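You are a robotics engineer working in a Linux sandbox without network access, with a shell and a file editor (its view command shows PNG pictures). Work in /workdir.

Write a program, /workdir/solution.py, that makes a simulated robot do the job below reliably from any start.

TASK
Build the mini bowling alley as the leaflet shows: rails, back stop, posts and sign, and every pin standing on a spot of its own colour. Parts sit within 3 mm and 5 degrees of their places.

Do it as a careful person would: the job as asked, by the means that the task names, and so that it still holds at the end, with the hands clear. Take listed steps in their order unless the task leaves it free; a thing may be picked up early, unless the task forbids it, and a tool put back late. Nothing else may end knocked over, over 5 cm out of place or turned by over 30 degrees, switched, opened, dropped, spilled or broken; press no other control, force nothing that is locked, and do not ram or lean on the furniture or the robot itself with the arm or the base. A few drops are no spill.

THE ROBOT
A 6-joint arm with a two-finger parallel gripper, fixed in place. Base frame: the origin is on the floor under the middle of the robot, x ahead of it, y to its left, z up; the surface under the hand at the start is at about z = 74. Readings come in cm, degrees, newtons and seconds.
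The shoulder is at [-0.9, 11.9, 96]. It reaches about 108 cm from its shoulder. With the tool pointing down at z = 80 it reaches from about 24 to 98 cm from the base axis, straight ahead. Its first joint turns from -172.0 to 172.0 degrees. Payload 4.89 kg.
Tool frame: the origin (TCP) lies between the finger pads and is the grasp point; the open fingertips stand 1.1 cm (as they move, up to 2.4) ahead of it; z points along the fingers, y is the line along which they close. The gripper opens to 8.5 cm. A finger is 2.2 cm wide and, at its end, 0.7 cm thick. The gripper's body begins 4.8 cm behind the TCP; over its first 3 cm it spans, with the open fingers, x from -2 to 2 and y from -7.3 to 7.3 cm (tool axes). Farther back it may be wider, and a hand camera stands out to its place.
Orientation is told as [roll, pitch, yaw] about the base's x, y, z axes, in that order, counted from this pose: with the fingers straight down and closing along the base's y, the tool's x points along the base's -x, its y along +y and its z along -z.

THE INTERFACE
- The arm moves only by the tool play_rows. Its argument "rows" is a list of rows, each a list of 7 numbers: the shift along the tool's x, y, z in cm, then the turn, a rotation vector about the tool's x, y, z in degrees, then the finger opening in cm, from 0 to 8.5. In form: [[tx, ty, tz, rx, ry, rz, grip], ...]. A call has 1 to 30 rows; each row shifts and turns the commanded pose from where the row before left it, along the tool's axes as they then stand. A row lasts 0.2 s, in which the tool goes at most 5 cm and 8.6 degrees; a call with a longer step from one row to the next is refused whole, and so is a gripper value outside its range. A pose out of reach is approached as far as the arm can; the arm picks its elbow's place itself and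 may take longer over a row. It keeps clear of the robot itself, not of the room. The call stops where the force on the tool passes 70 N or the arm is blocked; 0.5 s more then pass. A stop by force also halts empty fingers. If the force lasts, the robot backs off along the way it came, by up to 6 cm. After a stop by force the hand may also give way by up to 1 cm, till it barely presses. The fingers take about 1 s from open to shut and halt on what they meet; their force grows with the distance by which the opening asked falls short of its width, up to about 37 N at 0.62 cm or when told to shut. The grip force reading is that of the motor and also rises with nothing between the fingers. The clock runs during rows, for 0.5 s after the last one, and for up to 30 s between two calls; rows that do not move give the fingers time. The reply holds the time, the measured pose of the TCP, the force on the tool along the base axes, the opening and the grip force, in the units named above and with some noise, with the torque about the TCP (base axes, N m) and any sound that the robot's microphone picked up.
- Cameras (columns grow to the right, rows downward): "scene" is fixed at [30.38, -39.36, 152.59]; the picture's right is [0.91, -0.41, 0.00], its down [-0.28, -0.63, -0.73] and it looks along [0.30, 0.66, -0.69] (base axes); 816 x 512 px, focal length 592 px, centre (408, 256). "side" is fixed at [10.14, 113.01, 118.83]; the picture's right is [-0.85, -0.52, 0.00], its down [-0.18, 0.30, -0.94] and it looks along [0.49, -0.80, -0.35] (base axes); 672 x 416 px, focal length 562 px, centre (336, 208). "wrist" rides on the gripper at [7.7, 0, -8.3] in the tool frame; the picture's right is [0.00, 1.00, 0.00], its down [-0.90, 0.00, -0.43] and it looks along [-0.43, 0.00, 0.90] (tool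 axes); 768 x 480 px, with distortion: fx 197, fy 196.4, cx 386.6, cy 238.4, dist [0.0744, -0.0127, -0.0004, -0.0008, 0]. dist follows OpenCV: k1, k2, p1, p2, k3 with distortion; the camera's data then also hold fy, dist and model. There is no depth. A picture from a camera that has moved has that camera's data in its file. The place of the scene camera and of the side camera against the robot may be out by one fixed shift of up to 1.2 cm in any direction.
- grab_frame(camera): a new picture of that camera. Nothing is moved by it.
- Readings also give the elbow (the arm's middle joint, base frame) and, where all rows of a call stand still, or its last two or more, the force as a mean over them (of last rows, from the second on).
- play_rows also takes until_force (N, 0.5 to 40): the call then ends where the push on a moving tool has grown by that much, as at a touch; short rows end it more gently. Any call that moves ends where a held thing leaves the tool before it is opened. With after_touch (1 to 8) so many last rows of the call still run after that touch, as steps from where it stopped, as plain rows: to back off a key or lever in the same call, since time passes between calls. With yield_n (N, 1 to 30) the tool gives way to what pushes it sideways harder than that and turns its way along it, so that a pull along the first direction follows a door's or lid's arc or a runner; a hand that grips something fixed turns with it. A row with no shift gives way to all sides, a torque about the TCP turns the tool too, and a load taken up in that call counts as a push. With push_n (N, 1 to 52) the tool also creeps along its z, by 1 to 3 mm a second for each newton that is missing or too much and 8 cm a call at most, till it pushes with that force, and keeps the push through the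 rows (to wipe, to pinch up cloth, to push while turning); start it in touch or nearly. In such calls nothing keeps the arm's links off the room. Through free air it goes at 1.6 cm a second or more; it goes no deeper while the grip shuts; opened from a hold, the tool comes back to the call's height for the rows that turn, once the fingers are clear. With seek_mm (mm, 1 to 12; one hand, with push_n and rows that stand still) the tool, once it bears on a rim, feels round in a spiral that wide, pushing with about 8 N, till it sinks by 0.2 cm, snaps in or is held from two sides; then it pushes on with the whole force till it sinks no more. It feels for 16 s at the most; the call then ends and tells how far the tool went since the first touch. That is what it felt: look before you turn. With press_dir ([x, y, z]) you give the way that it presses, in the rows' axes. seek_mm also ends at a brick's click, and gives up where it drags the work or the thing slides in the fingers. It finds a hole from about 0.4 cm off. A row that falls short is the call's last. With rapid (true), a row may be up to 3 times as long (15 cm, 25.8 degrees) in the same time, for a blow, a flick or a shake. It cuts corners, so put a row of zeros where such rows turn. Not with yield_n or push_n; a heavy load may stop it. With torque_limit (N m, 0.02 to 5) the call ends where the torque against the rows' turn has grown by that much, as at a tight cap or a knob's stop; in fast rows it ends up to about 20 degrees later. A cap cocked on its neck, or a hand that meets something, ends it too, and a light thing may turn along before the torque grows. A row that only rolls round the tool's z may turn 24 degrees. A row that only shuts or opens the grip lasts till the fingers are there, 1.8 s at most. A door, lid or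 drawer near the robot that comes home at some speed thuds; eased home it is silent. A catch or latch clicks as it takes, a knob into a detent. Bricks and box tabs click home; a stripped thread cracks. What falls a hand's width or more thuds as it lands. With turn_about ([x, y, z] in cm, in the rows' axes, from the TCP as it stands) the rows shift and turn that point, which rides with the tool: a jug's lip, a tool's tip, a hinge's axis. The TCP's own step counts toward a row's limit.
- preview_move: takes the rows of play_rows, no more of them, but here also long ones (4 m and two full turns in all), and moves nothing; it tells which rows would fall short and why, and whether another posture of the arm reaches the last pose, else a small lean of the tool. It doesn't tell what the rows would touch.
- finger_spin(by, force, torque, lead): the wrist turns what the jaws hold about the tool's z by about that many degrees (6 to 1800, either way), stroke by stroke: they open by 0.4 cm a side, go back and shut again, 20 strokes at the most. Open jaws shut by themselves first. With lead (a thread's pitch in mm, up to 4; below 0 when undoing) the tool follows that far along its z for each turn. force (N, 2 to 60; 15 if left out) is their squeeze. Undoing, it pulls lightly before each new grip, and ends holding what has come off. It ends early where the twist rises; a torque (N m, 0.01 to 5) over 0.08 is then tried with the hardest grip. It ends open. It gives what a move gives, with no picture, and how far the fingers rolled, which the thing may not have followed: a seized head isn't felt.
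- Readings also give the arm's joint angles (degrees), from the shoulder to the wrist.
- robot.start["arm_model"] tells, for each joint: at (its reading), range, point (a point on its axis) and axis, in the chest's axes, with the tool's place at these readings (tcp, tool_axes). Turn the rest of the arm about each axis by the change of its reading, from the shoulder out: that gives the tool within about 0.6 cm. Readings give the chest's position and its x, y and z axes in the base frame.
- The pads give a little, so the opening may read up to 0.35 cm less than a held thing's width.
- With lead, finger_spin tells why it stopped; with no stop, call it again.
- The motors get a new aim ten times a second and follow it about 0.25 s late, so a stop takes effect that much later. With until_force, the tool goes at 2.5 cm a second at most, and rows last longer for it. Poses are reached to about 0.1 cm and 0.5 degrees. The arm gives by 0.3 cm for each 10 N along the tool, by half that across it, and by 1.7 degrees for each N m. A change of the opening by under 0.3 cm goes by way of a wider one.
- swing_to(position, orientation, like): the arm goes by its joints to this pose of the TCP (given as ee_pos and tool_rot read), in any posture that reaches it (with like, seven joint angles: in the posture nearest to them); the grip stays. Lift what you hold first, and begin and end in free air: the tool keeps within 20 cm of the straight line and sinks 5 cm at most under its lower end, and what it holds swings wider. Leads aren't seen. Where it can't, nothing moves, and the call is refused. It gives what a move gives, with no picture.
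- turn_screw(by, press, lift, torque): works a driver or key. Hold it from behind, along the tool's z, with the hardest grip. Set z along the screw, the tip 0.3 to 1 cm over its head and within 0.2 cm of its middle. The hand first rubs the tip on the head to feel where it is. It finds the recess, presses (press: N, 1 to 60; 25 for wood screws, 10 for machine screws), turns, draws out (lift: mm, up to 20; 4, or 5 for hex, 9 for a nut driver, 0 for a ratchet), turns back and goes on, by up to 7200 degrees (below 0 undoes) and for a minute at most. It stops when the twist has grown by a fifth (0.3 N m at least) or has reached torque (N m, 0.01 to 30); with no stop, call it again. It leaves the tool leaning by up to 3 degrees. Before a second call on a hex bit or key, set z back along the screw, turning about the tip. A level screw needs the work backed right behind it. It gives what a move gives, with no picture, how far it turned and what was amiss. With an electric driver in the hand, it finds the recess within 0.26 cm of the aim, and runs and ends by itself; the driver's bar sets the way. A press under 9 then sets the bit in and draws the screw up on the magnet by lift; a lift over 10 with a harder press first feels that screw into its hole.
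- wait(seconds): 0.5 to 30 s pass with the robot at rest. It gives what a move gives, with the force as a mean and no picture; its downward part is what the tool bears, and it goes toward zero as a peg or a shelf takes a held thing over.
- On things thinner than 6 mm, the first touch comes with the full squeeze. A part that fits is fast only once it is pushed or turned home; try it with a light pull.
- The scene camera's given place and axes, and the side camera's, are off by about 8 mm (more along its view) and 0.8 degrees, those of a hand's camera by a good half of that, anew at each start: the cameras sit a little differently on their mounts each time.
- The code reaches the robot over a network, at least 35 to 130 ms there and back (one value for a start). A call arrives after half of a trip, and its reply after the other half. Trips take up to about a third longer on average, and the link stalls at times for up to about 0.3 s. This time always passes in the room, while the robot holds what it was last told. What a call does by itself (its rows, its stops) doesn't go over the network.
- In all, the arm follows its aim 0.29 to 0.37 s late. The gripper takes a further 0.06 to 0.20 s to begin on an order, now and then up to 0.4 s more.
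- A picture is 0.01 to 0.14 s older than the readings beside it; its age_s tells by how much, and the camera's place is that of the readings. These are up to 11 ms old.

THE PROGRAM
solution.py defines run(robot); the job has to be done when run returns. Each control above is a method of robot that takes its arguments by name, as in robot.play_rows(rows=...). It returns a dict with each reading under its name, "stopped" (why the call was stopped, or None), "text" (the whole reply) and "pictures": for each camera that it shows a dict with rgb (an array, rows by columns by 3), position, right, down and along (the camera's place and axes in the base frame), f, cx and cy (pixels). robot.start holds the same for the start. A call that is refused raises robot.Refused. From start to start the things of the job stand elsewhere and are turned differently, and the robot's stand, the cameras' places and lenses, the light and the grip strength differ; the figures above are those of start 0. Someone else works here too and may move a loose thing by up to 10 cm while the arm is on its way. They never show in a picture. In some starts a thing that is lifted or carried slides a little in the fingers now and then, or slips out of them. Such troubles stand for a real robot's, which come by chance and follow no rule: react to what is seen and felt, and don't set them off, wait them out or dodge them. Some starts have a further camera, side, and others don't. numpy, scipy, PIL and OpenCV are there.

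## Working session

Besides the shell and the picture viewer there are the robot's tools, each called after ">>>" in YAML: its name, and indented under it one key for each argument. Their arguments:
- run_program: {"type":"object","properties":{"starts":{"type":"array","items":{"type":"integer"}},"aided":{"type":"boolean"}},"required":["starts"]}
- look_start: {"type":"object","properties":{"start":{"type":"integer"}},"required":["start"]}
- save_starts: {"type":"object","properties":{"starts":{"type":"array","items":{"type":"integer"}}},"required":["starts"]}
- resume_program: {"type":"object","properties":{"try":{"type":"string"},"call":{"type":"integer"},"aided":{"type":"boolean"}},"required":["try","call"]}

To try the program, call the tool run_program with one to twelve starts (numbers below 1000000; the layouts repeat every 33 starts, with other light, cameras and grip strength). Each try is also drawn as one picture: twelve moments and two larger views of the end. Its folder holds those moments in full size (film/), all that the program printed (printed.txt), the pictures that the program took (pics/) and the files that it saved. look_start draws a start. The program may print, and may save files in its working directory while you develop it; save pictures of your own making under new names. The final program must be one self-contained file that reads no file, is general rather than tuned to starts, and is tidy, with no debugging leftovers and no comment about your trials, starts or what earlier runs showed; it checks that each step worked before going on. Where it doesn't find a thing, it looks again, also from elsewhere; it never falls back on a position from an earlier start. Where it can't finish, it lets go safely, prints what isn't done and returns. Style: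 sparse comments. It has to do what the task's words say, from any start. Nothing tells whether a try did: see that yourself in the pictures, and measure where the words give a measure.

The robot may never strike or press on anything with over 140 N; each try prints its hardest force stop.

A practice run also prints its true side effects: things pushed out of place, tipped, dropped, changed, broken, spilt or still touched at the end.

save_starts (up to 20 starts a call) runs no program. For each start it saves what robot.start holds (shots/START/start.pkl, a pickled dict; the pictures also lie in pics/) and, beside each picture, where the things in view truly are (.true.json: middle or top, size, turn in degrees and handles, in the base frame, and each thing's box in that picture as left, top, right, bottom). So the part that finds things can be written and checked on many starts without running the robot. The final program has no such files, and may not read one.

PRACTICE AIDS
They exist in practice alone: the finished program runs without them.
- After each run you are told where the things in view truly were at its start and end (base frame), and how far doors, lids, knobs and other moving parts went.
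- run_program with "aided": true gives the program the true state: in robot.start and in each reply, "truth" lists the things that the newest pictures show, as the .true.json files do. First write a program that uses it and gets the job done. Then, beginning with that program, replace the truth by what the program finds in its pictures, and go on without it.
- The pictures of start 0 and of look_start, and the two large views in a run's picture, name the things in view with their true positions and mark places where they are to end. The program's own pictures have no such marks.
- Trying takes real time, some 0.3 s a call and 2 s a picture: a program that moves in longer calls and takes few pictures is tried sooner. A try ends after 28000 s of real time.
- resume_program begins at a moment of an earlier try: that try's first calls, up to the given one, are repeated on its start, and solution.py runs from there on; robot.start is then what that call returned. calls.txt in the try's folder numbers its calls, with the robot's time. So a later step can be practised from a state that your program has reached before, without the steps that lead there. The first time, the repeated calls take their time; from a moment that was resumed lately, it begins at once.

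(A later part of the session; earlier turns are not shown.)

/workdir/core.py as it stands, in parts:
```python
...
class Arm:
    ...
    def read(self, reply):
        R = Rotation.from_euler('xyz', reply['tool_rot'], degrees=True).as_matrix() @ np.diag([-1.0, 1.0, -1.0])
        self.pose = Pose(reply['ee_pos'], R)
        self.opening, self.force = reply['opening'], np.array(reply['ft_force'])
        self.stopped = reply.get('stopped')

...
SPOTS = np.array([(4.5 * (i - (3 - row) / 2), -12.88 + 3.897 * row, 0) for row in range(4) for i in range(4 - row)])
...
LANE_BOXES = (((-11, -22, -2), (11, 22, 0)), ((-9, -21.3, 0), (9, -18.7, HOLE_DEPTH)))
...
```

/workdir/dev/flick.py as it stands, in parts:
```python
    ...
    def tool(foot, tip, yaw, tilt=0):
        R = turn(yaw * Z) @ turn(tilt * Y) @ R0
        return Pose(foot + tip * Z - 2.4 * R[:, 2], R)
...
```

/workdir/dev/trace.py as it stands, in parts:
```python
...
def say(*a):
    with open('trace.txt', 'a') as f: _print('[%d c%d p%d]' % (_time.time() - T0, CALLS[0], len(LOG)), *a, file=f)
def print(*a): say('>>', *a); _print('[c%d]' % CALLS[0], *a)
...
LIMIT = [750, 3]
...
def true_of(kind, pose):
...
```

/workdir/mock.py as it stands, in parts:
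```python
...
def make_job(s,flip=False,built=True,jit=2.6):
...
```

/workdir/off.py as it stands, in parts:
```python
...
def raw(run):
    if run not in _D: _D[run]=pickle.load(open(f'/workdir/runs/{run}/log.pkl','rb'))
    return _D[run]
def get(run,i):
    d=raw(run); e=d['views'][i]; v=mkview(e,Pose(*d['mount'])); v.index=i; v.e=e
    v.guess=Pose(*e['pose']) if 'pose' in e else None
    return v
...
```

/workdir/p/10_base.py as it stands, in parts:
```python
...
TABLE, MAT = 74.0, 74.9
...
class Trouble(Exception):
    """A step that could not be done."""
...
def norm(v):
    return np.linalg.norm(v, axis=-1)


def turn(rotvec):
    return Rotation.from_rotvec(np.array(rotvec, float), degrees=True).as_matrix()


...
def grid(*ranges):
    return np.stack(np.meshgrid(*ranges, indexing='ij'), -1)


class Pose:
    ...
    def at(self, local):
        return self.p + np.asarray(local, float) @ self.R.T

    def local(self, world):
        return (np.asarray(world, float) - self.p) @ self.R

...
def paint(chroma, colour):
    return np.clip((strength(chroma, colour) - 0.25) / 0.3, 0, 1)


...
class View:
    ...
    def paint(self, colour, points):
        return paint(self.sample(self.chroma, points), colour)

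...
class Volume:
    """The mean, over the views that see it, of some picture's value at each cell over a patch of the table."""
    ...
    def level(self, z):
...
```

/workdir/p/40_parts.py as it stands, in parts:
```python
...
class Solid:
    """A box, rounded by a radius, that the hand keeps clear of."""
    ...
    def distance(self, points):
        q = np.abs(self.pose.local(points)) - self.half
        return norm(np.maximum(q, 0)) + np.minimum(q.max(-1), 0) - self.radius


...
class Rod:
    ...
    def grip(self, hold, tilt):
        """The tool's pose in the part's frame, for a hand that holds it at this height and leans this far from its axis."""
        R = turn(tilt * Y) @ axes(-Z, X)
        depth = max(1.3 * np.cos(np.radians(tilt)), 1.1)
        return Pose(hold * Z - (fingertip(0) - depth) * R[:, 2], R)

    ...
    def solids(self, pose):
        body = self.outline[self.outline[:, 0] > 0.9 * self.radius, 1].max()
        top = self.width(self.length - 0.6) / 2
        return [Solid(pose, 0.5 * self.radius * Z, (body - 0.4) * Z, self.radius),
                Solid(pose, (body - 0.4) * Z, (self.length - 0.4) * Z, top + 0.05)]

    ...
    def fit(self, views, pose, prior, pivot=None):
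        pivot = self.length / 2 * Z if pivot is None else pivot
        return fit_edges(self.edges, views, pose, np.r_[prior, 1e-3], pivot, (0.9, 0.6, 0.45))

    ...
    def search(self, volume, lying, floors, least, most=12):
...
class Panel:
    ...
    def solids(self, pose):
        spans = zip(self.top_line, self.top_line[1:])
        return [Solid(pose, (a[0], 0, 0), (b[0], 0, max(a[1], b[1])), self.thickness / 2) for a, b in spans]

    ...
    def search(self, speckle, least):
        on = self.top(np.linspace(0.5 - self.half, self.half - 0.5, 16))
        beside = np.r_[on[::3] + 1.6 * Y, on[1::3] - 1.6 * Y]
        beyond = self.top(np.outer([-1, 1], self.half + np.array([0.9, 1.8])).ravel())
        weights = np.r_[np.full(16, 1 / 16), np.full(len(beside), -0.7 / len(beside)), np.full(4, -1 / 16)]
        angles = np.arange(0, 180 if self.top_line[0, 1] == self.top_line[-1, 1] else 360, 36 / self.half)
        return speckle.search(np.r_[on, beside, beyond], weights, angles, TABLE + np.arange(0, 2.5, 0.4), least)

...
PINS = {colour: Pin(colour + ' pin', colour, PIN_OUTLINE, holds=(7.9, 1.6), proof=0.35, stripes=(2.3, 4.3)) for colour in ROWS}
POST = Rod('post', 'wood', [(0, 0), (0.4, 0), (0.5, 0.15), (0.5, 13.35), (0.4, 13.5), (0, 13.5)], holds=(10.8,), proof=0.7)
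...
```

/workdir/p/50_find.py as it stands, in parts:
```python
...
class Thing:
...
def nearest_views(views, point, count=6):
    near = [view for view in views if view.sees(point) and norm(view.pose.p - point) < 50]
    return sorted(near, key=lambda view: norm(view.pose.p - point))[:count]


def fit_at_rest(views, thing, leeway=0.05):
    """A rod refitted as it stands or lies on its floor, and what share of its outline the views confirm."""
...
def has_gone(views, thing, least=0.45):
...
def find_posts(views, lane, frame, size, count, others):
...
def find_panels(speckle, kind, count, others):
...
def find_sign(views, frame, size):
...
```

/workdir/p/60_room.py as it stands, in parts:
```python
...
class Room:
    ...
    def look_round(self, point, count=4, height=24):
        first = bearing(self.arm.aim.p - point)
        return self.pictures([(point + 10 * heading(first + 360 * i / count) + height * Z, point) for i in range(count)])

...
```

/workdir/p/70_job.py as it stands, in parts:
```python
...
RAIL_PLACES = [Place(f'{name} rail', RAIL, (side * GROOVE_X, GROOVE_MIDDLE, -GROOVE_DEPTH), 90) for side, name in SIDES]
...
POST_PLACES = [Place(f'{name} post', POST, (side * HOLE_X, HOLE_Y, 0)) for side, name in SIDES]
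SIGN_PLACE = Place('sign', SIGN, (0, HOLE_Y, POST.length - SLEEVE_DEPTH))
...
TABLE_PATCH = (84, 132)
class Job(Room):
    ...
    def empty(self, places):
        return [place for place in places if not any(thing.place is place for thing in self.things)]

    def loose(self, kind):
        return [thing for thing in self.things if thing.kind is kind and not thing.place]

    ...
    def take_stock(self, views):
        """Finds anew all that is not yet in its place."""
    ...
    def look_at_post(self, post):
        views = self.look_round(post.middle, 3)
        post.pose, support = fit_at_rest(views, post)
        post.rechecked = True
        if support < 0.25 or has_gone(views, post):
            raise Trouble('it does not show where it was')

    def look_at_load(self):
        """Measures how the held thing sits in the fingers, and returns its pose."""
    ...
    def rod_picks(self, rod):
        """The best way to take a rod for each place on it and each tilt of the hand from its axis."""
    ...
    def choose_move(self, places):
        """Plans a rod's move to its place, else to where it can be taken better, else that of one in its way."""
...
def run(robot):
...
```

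View /workdir/v/a.png

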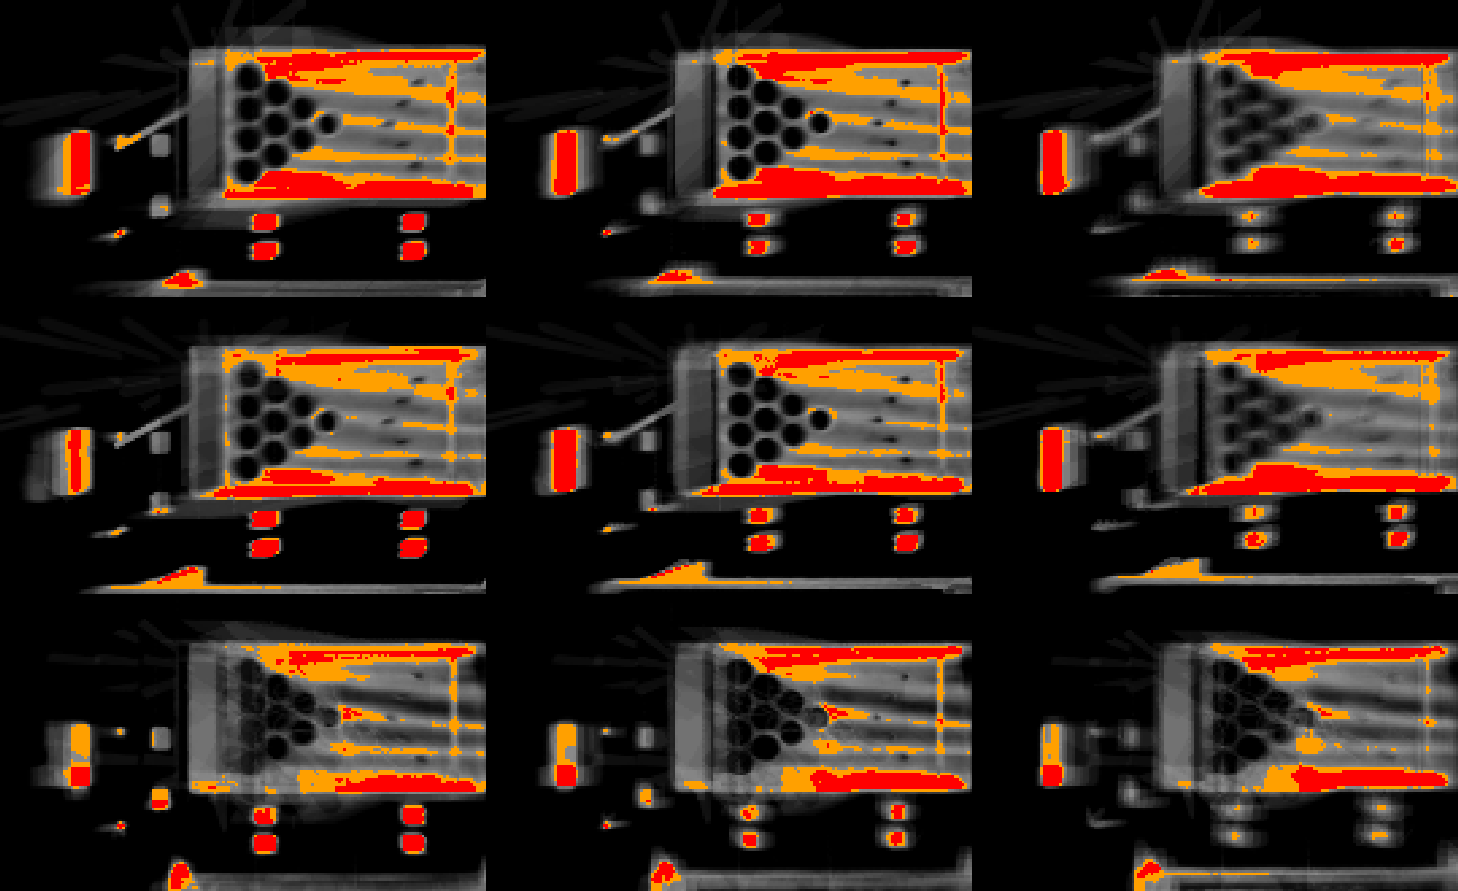

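View /workdir/v/b.png

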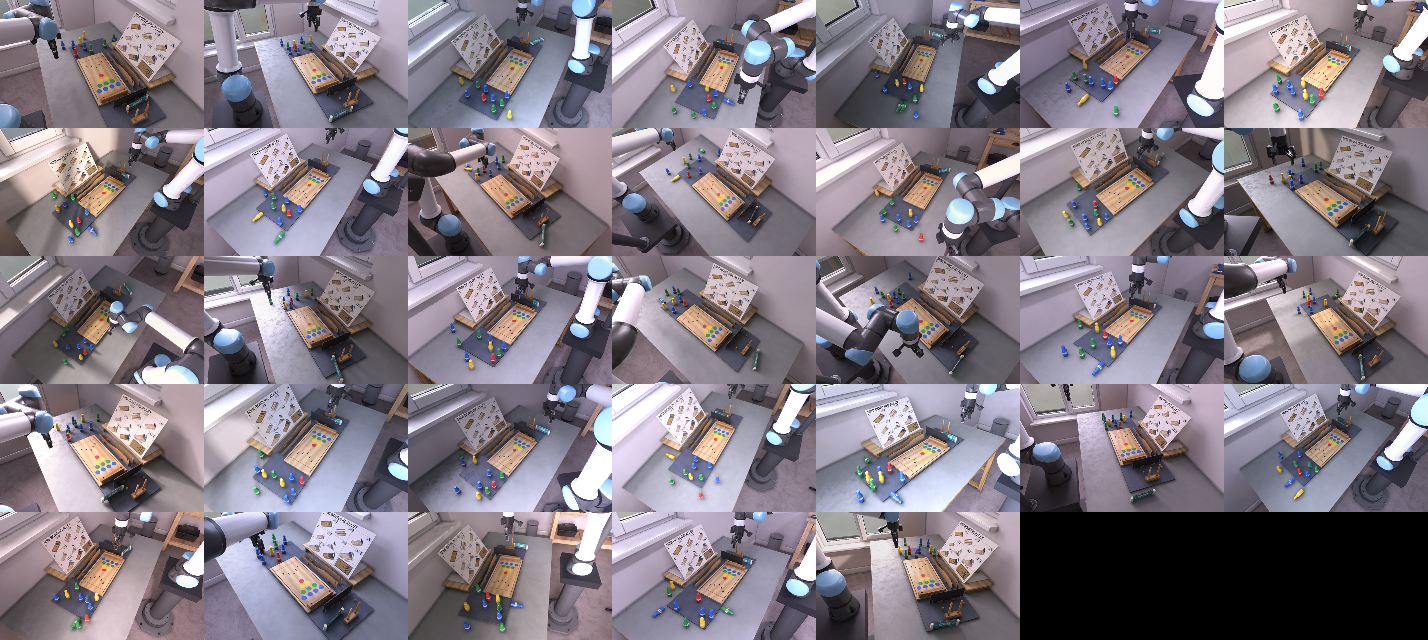

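```bash
cd /workdir && python - <<'E'
from ed import sub as S, between as B
f='p/50_find.py'
B(f,"def find_posts(","def find_panels(",'''def find_posts(views, wood, lane, count, others, fixtures):
    """Up to `count` posts, standing or else lying, apart from these other things."""
    found = []
    for lying, floors, least, proof in ((False, [MAT, lane.p[2]], 0.55, 0.3), (True, [TABLE, MAT, MAT + 0.8], 0.35, 0.6)):
        guesses = POST.search(wood, lying, floors, least, most=50) if len(found) < count else []
        fits = [fit_at_rest(views, Thing(POST, pose), 0.6 if lying else 0.05) for _, pose in guesses]
        for pose, support in sorted(fits, key=lambda fit: -fit[1]):
            post = Thing(POST, pose)
            if len(found) < count and support > proof and not any(map(post.overlaps, found + others)) \\
                    and all(solid.distance(post.middle) > 0 for solid in fixtures):
                found.append(post)
    return found


def find_racks(wood, known):
    """The low wooden racks on the mat, as solids, apart from these known ones."""
    cells = grid(*map(np.arange, wood.shape), [0])[:, :, 0] * wood.CELL
    found = wood.level(MAT + 1.6) > 0.38
    points = wood.frame.at(cells[found] + (MAT + 0.9) * Z)
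    found[found] = np.min([solid.distance(points) for solid in known], 0) > 0.7
    boxes = [(cells[box][0, 0], cells[box][-1, -1]) for box in find_objects(label(found)[0])]
    return [Solid(wood.frame, low + MAT * Z, high + (MAT + 2.4) * Z, 0.2) for low, high in boxes if 0.5 < norm(high - low) < 14]


''')
S('p/10_base.py',"from scipy.ndimage import uniform_filter1d","from scipy.ndimage import find_objects, label, uniform_filter1d")
S('p/40_parts.py',"holds=(10.8,), proof=0.7)","holds=(10.8, 12.4, 8.8),\n           proof=0.7)")
S(f,"        return self.pose.p[2] if self.upright else self.pose.at(2 * Z)[2] - self.kind.radius",
"        return self.pose.p[2] if self.upright else self.pose.at([2 * Z, self.kind.holds[0] * Z])[:, 2].min() - self.kind.radius")
f='p/60_room.py'
S(f,"self.lane, self.things, self.fixtures = None, [], []","self.lane, self.things, self.fixtures, self.racks = None, [], [], []")
S(f,'''        solids = [(solid, 0) for solid in self.fixtures]
        if self.lane:
            solids += [(Solid(self.lane, *box), 0) for box in LANE_BOXES]
''','''        solids = [(solid, 0) for solid in self.furniture + self.racks]
''')
S(f,'''    def clearance(self''','''    @property
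    def furniture(self):
        return self.fixtures + [Solid(self.lane, *box) for box in LANE_BOXES if self.lane]

    def clearance(self''')
f='p/70_job.py'
S(f,'''        if self.empty(POST_PLACES):
            self.things += find_posts(views, self.lane, self.lane, TABLE_PATCH, len(self.empty(POST_PLACES)), self.things)
        if self.empty([SIGN_PLACE]):
            self.things += find_sign(views, self.lane, TABLE_PATCH)
''','''        if self.empty([SIGN_PLACE]):
            self.things += find_sign(views, self.lane, TABLE_PATCH)
        wood = Volume(views, lambda view: paint(view.chroma, 'wood'), self.lane, TABLE_PATCH)
        self.things += find_posts(views, wood, self.lane, len(self.empty(POST_PLACES)), self.things, self.furniture)
        if not self.empty(RAIL_PLACES):
            self.racks = find_racks(wood, self.furniture + [solid for thing in self.things for solid in thing.kind.solids(thing.pose)])
''')
S(f,"            if sum(thing.kind in PINS.values() for thing in self.things) == len(SPOTS):","            if self.racks and sum(thing.kind in PINS.values() for thing in self.things) == len(SPOTS):")
B(f,"    def look_at_post(self","    def look_at_load(self",'''    def look_at_post(self, post):
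        views = self.look_round(post.middle, 3)
        post.pose, support = fit_at_rest(views, post, 0.05 if post.upright else 0.6)
        post.rechecked = True
        if support < 0.25 or has_gone(views, post):
            raise Trouble('it does not show where it was')
        if not post.upright:
            ends = []
            for post.pose in (post.pose, post.pose @ Pose(POST.length * Z, turn(180 * X))):
                ends.append((max(pick.room for pick in self.rod_picks(post) if pick.grip.z[2] < -0.4), post.pose))
            post.pose = max(ends, key=lambda end: end[0])[1]

''')
S(f,"max(rod.floor + 0.3 - low, 0)","max(rod.floor + kind.radius / 5 - low, 0)")
S(f,"by_head = pick.hold == rod.kind.holds[0]","by_head = pick.hold > rod.kind.length / 2")
E
cat > dev/drop.py <<'E'
import random as _rnd
DROP = {'post': [0, 1], 'sign': [0], 'pin': [0, 3, 6, 8]}
_SEEN = {}; _LEFT = [None]; LIMIT[:] = [1700, 16]
_take0 = Job.take
def _take(j, thing, tool, back, gauge, lift):
    key = 'pin' if thing.kind in PINS.values() else thing.kind.name
    n = len([t for t in j.things if t.place and (t.kind in PINS.values() if key == 'pin' else t.kind is thing.kind)])
    _LEFT[0] = None
    if lift and n in DROP.get(key, []) and (key, n) not in _SEEN:
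        _SEEN[key, n] = 1; _LEFT[0] = _rnd.Random(int(j.lane.p[0] * 1e4) + len(_SEEN)).randint(3, 22)
    _take0(j, thing, tool, back, gauge, lift)
Job.take = _take
_play0 = Arm.play
def _play(a, rows, **o):
    j = JOB[0]
    if _LEFT[0] is None or not j.held or a.grip > 0: return _play0(a, rows, **o)
    if len(rows) <= _LEFT[0] and not o:
        _LEFT[0] -= len(rows); return _play0(a, rows, **o)
    k = 0 if o else _LEFT[0]; _LEFT[0] = None
    rows = [[*map(float, r), 0.0 if i < k - 1 else j.gauge + 1.2] for i, r in enumerate(([] if o else list(rows[:k + 2])) + [np.zeros(6)] * 2)]
    a.read(a.robot.play_rows(rows=rows)); say('DROP', j.held.kind.name, j.lane.local(a.pose.p))
    _play0(a, np.zeros((1, 6))); a.stopped = 'test drop'
Arm.play = _play
_ts = Job.take_stock
def _ts2(j, v):
    _ts(j, v)
    say('loose', [(t.kind.name[:2], j.lane.local(t.middle).round(1).tolist(), true_of(t.kind, t.pose)) for t in j.things if not t.place and not t.upright], 'racks', len(j.racks))
Job.take_stock = _ts2
E
python build.py log trace drop; cat > t45.py <<'E'
from mock import *
for run,lo,hi in[('024_start5',63,87),('024_start5',90,114),('024_start5',114,138),('024_start35',105,129)]:
    d=raw(run); lane=Pose(*d['lane'])
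    V=[get(run,i) for i,e in enumerate(d['views']) if lo<=i<hi and e['tag'] in('sweep','survey')]
    j=make_job(int(run.split('start')[1])%33); j.lane=lane
    j.things=[t for t in j.things if t.place and (run[-2:]=='35' or t.place not in(SIGN_PLACE,POST_PLACES[1]))]
    j.take_stock(V)
    print([(t.kind.name[:2],lane.local(t.middle).round(1).tolist()) for t in j.things if not t.place and t.kind not in PINS.values()])
    print([(lane.local(s.pose.p)[:2].round(0).tolist(),(2*s.half[:2]).round(1).tolist()) for s in j.racks])
    for post in j.loose(POST):
        j.look_round=lambda p,n: nearest_views(V,p); j.look_at_post(post)
        (rod,pick,pose),place=j.choose_move(j.empty(POST_PLACES))
        print(place and place.name,pick.room,pick.hold,pick.tool.z@lane.R,lane.local(pick.tool.p),(pose@pick.grip).z@lane.R)
E
python t45.py
```

```text
1981 lines DEV
[('si', [2.4, -50.4, 0.6]), ('po', [0.6, -27.4, -0.1])]
[([6.0, -39.0], [9.6, 6.4]), ([3.0, -26.0], [2.4, 2.0]), ([12.0, -26.0], [2.8, 2.8]), ([14.0, -13.0], [3.6, 12.4]), ([14.0, 12.0], [2.4, 4.0]), ([16.0, -32.0], [1.2, 2.8]), ([18.0, -10.0], [2.4, 4.0]), ([18.0, 12.0], [2.4, 3.6]), ([24.0, -28.0], [1.6, 1.2]), ([30.0, -28.0], [8.0, 2.4]), ([34.0, -34.0], [0.4, 0.8]), ([34.0, -36.0], [0.0, 1.2])]
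right post -0.35106290410216223 8.8 [ 0.15 -0.28 -0.95] [ -0.58 -25.19   1.57] [ 0.45  0.78 -0.42]
[('si', [2.4, -50.4, 0.6]), ('po', [0.6, -27.4, -0.1])]
[([-42.0, -58.0], [0.8, 0.4]), ([-38.0, -49.0], [2.0, 1.6]), ([-38.0, -58.0], [1.6, 1.6]), ([6.0, -39.0], [9.6, 6.0]), ([3.0, -26.0], [2.4, 1.6]), ([12.0, -25.0], [2.8, 4.4]), ([14.0, -10.0], [2.4, 4.4]), ([14.0, 12.0], [2.4, 3.6]), ([16.0, -32.0], [1.2, 3.2]), ([18.0, 12.0], [2.8, 4.0]), ([18.0, -10.0], [2.4, 4.4]), ([25.0, -31.0], [2.0, 6.8])]
right post -0.3141241107050239 8.8 [ 0.16 -0.29 -0.95] [ -0.59 -25.14   1.62] [ 0.45  0.78 -0.42]
[('si', [2.8, -50.0, 0.6]), ('po', [0.6, -27.3, -0.1])]
[([-12.0, -16.0], [0.4, 0.4]), ([-12.0, -7.0], [0.4, 12.8]), ([6.0, -39.0], [9.6, 5.6]), ([3.0, -27.0], [2.4, 2.0]), ([12.0, -26.0], [2.8, 2.8]), ([14.0, -10.0], [2.4, 4.4]), ([14.0, 12.0], [2.4, 3.6]), ([16.0, -32.0], [0.8, 2.0]), ([18.0, -10.0], [2.4, 4.0]), ([18.0, 12.0], [2.4, 3.6]), ([24.0, -27.0], [0.4, 0.4]), ([25.0, -27.0], [0.4, 0.4]), ([29.0, -28.0], [2.4, 0.8])]
right post -0.328381700640866 8.8 [ 0.15 -0.28 -0.95] [ -0.56 -25.2    1.58] [ 0.45  0.78 -0.42]
[]
[([6.0, -39.0], [9.6, 4.8]), ([2.0, -32.0], [0.8, 0.8]), ([3.0, -27.0], [2.8, 2.0]), ([12.0, -26.0], [3.2, 2.4]), ([14.0, -11.0], [3.2, 3.6]), ([14.0, 11.0], [2.4, 3.6]), ([16.0, -32.0], [0.8, 2.0]), ([18.0, -11.0], [2.8, 3.2]), ([18.0, 11.0], [2.8, 3.6]), ([33.0, -27.0], [2.0, 0.0])]
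```

>>> run_program:
  starts: [3,6,7,11]
  aided: true

```text
start 3: the simulator could not run this start; take another

start 6: the simulator could not run this start; take another

start 7: the simulator could not run this start; take another

start 11: the simulator could not run this start; take another
```

```bash
cd /workdir; ls runs | tail -8; for r in runs/025*; do echo $r; ls $r | head; tail -3 $r/trace.txt | cut -c1-200; tail -5 $r/printed.txt; done; free -m; df -h /workdir /tmp; du -sh runs
```

```text
024_start10
024_start2
024_start35
024_start5
025_start11
025_start3
025_start6
025_start7
runs/025_start11
pics
printed.txt
solution.py
trace.txt
[332 c211 p88] post e[ 0.    0.08 -0.13] t0.1/0
[341 c217 p91] post e[-0.01  0.03  0.14] t90.1/90
[346 c219 p92] take post [  2.61 -38.44  -1.6 ] tilt 0 open 2.8 e[ 0.    0.08 -0.13] t0.1/0
[c155] post: a move was stopped: test drop
runs/025_start3
pics
printed.txt
solution.py
trace.txt
[352 c213 p88] DROP post [  2.   -30.    20.16]
[353 c214 p88] >> post: a move was stopped: test drop
[353 c214 p88] let_go
[c120] back stop: a move was stopped: stopped in row 7: the held thing left the tool; the commanded pose is now the measured one
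[c214] post: a move was stopped: test drop
runs/025_start6
pics
printed.txt
solution.py
trace.txt
[272 c183 p87] let_go
[345 c233 p111] stock bl bl bl bl gr gr gr ye ye re ra ra ba si po po
[345 c233 p111] loose [] racks 0
[c71] rail: a move was stopped: stopped in row 9: the held thing left the tool; the commanded pose is now the measured one
[c127] rail: it does not show where it was
[c183] rail: it does not show where it was
runs/025_start7
pics
printed.txt
solution.py
trace.txt
[343 c225 p92] post e[-0.02  0.08 -0.16] t0.2/0
[345 c227 p93] take post [  2.54 -38.38  -1.57] tilt 0 open 2.8 e[-0.02  0.08 -0.16] t0.2/0
[355 c234 p95] load post d [-0.14  0.02  0.  ] [ 0.16  0.47 -0.  ] at [ -7.07 -20.13   7.95] e[-0.05 -0.01 -0.24] t0.4/0
[c169] post: a move was stopped: test drop
               total        used        free      shared  buff/cache   available
Mem:            3987         352        3309          13         567        3634
Swap:              0           0           0
Filesystem      Size  Used Avail Use% Mounted on
/dev/vda        252G  6.0G   76G   8% /
/dev/vda        252G  6.0G   76G   8% /
4.4G	runs
```

```bash
cd /workdir && dmesg 2>/dev/null | tail -8; cat /sys/fs/cgroup/memory.events 2>/dev/null; nproc; for s in 3 6; do echo == $s; cut -c1-190 runs/025_start$s/trace.txt | tail -n +3 | head -40; done; ls runs/025_start6/pics | wc -l; ls runs/025_start6/pics | tail -4; cat dev/log.py
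```

```text
2
== 3
[133 c61 p30] lane [57.39 15.98 76.35] 0.02
[149 c65 p32] panel rail True [14.5   0.09 -1.09] yaw 90.0 e[0.09 0.07 0.11] t0.0/0 dyaw -0.0
[149 c65 p32] take rail [14.5   0.09 -1.09] tilt 0 open 2.0 e[0.09 0.07 0.11] t0.0/0 dyaw -0.0
[157 c72 p34] load rail d [-0.  0. -0.] [ 0.  0. -0.] at [-9.94  0.71  3.12] e[-0.05  0.08  0.12] t0.1/0 dyaw 0.1
[159 c75 p34] lower short 0.48 F [0.2 1.  0.4] stopped in r
[161 c76 p35] load rail d [-0.07  0.   -0.12] [-0.    0.97  0.  ] at [-9.74  0.64 -0.58] e[0.05 0.09 0.02] t1.4/1 dyaw 0.1
[174 c77 p35] seek [-0.41  0.2  -0.49] stopped in row 5: it sank and bears again, or is held from two sides; the commanded pose is now the measured one
[176 c78 p36] lane moved [-0.25 -0.04  0.  ] -0.24
[176 c78 p36] load rail d [-0.01  0.    0.02] [ 0.    0.15 -0.  ] at [-9.84  0.95 -0.94] e[-0.03  0.15  0.06] t0.6/1 dyaw -0.1
[183 c85 p38] panel rail True [-9.72  0.83 -0.91] yaw 89.9 e[0.02 0.11 0.09] t0.0/0 dyaw -0.3
[189 c90 p40] panel rail True [18.92  0.19 -1.11] yaw 90.2 e[0.06 0.07 0.08] t0.2/0 dyaw 0.0
[190 c90 p40] take rail [18.92  0.19 -1.11] tilt 0 open 2.0 e[0.06 0.07 0.08] t0.2/0 dyaw 0.0
[198 c98 p42] load rail d [ 0. -0. -0.] [ 0. -0.  0.] at [9.8  0.69 3.02] e[0.03 0.1  0.02] t0.2/0 dyaw 0.1
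[200 c101 p42] lower short 0.40 F [-0.2  0.3  0.6] stopped in r
[201 c102 p43] lane moved [-0.05 -0.03  0.  ] -0.10
[201 c102 p43] load rail d [-0.07  0.   -0.1 ] [-0.    0.98  0.  ] at [ 9.88  0.73 -0.63] e[-0.03  0.06 -0.04] t1.3/1 dyaw -0.2
[209 c103 p43] seek [-0.38 -0.02 -0.41] stopped in row 5: it sank and bears again, or is held from two sides; the commanded pose is now the measured one
[210 c104 p44] lane moved [-0.14 -0.09  0.  ] -0.28
[210 c104 p44] load rail d [-0.03  0.   -0.05] [ 0.    0.38 -0.  ] at [ 9.85  0.93 -0.99] e[0.01 0.08 0.01] t2.0/2 dyaw 0.3
[218 c111 p46] panel rail True [ 9.95  0.84 -0.97] yaw 89.9 e[ 0.11 -0.04  0.03] t0.2/0 dyaw 0.3
[222 c115 p48] panel back stop True [  8.35 -26.33  -1.11] yaw 0.6 e[ 0.01 -0.09  0.04] t0.2/0 dyaw 0.0
[222 c115 p48] take back stop [  8.35 -26.33  -1.11] tilt 0 open 2.0 e[ 0.01 -0.09  0.04] t0.2/0 dyaw 0.0
[227 c120 p49] >> back stop: a move was stopped: stopped in row 7: the held thing left the tool; the commanded pose is now the measured one
[227 c120 p49] let_go
[282 c170 p73] stock bl bl bl blL gr gr gr ye ye re ra* ra* ba si po po
[282 c170 p73] loose [('bl', [-16.9, 27.4, -0.8], 'e[-0.03 -0.03  0.03] t90.8/90')] racks 14
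[296 c174 p75] panel back stop True [  8.39 -26.34  -1.16] yaw 0.6 e[ 0.06 -0.1  -0.01] t0.0/0 dyaw 0.0
[296 c174 p75] take back stop [  8.39 -26.34  -1.16] tilt 0 open 2.0 e[ 0.06 -0.1  -0.01] t0.0/0 dyaw 0.0
[308 c181 p77] lane moved [0.07 0.01 0.  ] 0.05
[308 c181 p77] load back stop d [0. 0. 0.] [-0.  0.  0.] at [  0.12 -16.8    8.36] e[0.08 0.03 0.01] t0.0/0 dyaw 0.4
[316 c185 p77] lower short -0.09 F [-0.29 -1.1   8.4 ] 
[317 c186 p78] load back stop d [-0.   -0.    0.01] [ 0. -0.  0.] at [  0.07 -16.72  -0.08] e[ 0.02  0.03 -0.03] t0.2/0 dyaw 0.3
[327 c193 p80] panel back stop True [ -0.02 -16.76  -0.01] yaw 0.0 e[-0.05 -0.02  0.04] t0.0/0 dyaw 0.5
[333 c199 p83] post e[ 0.01  0.05 -0.09] t0.1/0
[340 c205 p86] post e[ 0.01  0.01 -0.11] t0.2/0
[344 c207 p87] take post [  9.36 -38.18  -1.58] tilt 0 open 2.8 e[ 0.01  0.05 -0.09] t0.1/0
[352 c213 p88] DROP post [  2.   -30.    20.16]
[353 c214 p88] >> post: a move was stopped: test drop
[353 c214 p88] let_go
== 6
[130 c61 p30] lane [57.38 20.99 76.33] 0.04
[145 c65 p32] panel rail True [14.5   0.05 -1.17] yaw 90.0 e[0.08 0.03 0.01] t0.2/0 dyaw 0.0
[145 c65 p32] take rail [14.5   0.05 -1.17] tilt 0 open 2.0 e[0.08 0.03 0.01] t0.2/0 dyaw 0.0
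[152 c71 p33] >> rail: a move was stopped: stopped in row 9: the held thing left the tool; the commanded pose is now the measured one
[152 c71 p33] let_go
[204 c121 p57] stock bl bl bl bl gr gr gr ye ye re ra ra ba si po po
[204 c121 p57] loose [] racks 0
[211 c127 p60] panel rail False [ 9.2  -7.2  -2.33] yaw 84.4 e[-1.62 -7.2  -0.45] t0.0/60 dyaw -6.6
[211 c127 p60] >> rail: it does not show where it was
[211 c127 p60] let_go
[256 c177 p84] stock bl bl bl bl gr gr gr ye ye re ra ra ba si po po
[256 c177 p84] loose [] racks 0
[272 c183 p87] panel rail False [ 9.2  -6.8  -2.33] yaw 78.8 e[-1.62 -6.8  -0.45] t0.0/60 dyaw -12.2
[272 c183 p87] >> rail: it does not show where it was
[272 c183 p87] let_go
[345 c233 p111] stock bl bl bl bl gr gr gr ye ye re ra ra ba si po po
[345 c233 p111] loose [] racks 0
232
265_wrist.json
265_wrist.png
267_wrist.json
267_wrist.png
import pickle as _pickle, time as _time
np.set_printoptions(suppress=True, precision=2, linewidth=220)
LOG = []
_picture = Arm.picture
def _logged_picture(self):
    grab = self.robot.grab_frame
    box = {}
    class Proxy:
        def grab_frame(s, camera):
            box['rep'] = grab(camera=camera); return box['rep']
    robot, self.robot = self.robot, Proxy()
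    try: view = _picture(self)
    finally: self.robot = robot
    pic = dict(box['rep']['pictures']['wrist']); pic['rgb'] = cv2.imencode('.png', pic['rgb'])[1]
    LOG.append(dict(pic=pic, tool=(self.pose.p, self.pose.R), opening=self.opening, mount=(self.mount.p, self.mount.R), truth=box['rep'].get('truth'), tag=TAG[0]))
    view.index = len(LOG) - 1
    return view
TAG = ['']
Arm.picture = _logged_picture
def dump(**extra): _pickle.dump(dict(views=LOG, **extra), open('log.pkl', 'wb'))
```

```bash
cd /workdir; ls runs/025_start6/pics | grep png | sed -n '30,64p' | tr '\n' ' '; cat runs/025_start6/pics/$(ls runs/025_start6/pics | grep json | sed -n 60p); python - <<'E'
import cv2,glob,numpy as np
F=sorted(glob.glob('/workdir/runs/025_start6/pics/*wrist.png'))
ims=[cv2.imread(F[i]) for i in (41,44,58,60)]
cv2.imwrite('/workdir/v/a.png',np.vstack([np.hstack(ims[:2]),np.hstack(ims[2:])]))
E
```

```text
066_wrist.png 069_wrist.png 071_wrist.png 073_wrist.png 076_wrist.png 078_wrist.png 083_wrist.png 090_wrist.png 093_wrist.png 095_wrist.png 097_wrist.png 099_wrist.png 102_wrist.png 104_wrist.png 106_wrist.png 108_wrist.png 110_wrist.png 113_wrist.png 115_wrist.png 117_wrist.png 119_wrist.png 121_wrist.png 124_wrist.png 126_wrist.png 128_wrist.png 130_wrist.png 132_wrist.png 135_wrist.png 137_wrist.png 139_wrist.png 141_wrist.png 144_wrist.png 146_wrist.png 148_wrist.png 152_wrist.png {"position": [66.26, 77.76, 107.13], "right": [0.5152, -0.8471, -0.1306], "down": [-0.8402, -0.5292, 0.1186], "along": [-0.1695, 0.0486, -0.9843], "f": 197.0, "cx": 386.6, "cy": 238.4, "fy": 196.4, "dist": [0.0744, -0.0127, -0.0004, -0.0008, 0], "model": "radial", "age_s": 0.037}
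```

View /workdir/v/a.png

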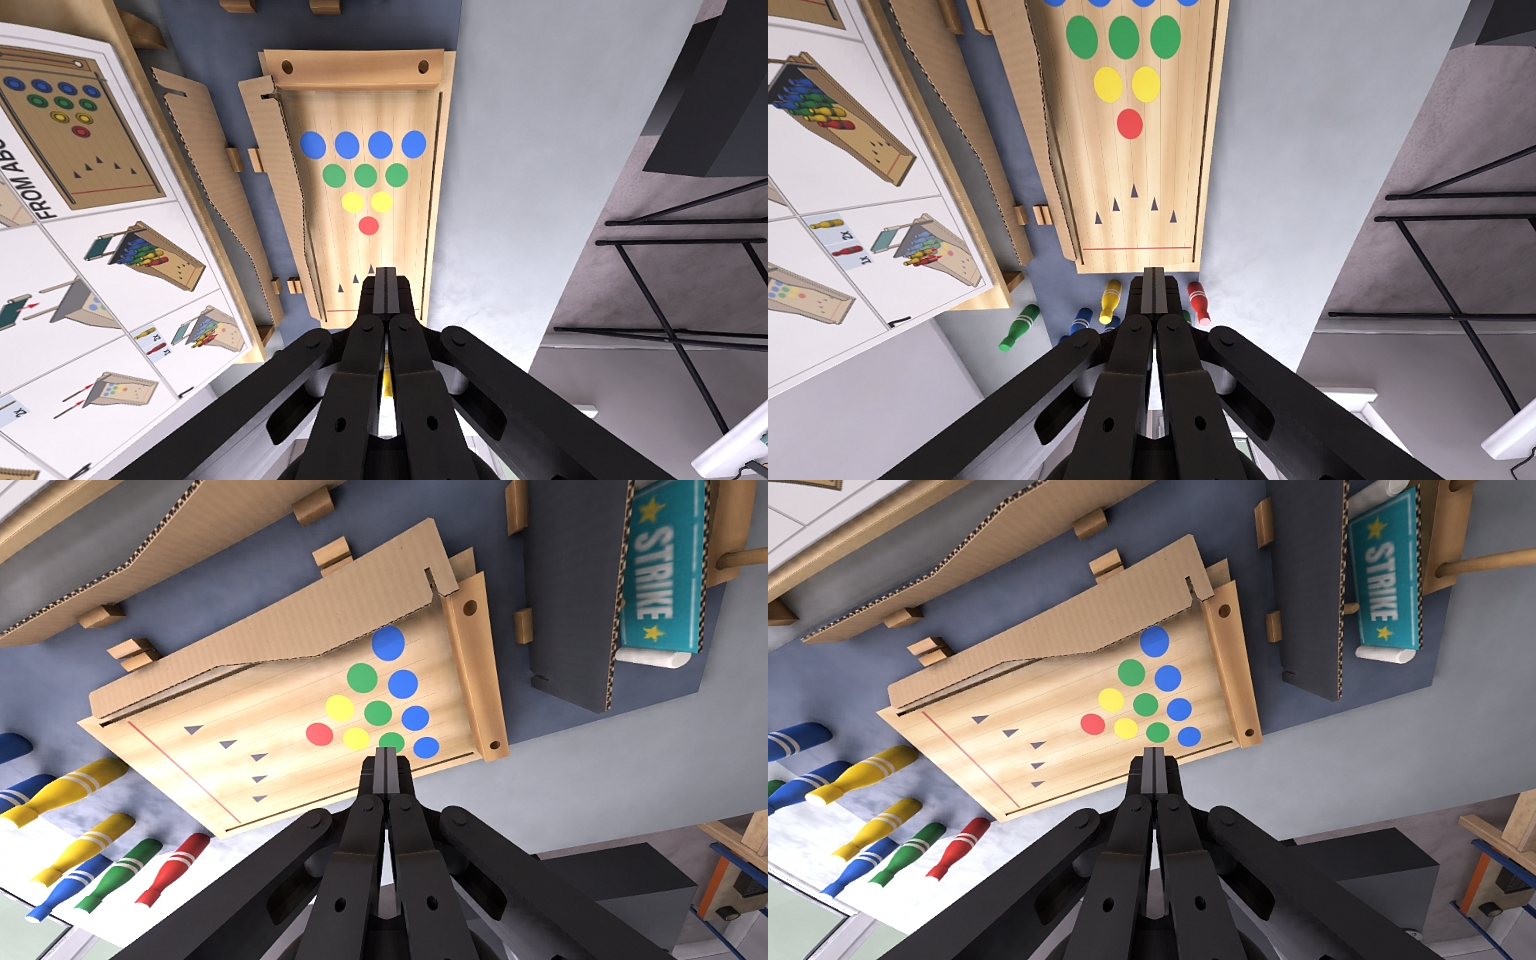

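```bash
cd /workdir && wc -l p/*.py && free -m && nproc
```

```text
  299 p/10_base.py
  153 p/20_arm.py
   79 p/30_lane.py
  387 p/40_parts.py
  220 p/50_find.py
  130 p/60_room.py
  572 p/70_job.py
 1840 total
               total        used        free      shared  buff/cache   available
Mem:            3987         259        3825          13          53        3728
Swap:              0           0           0
2
```

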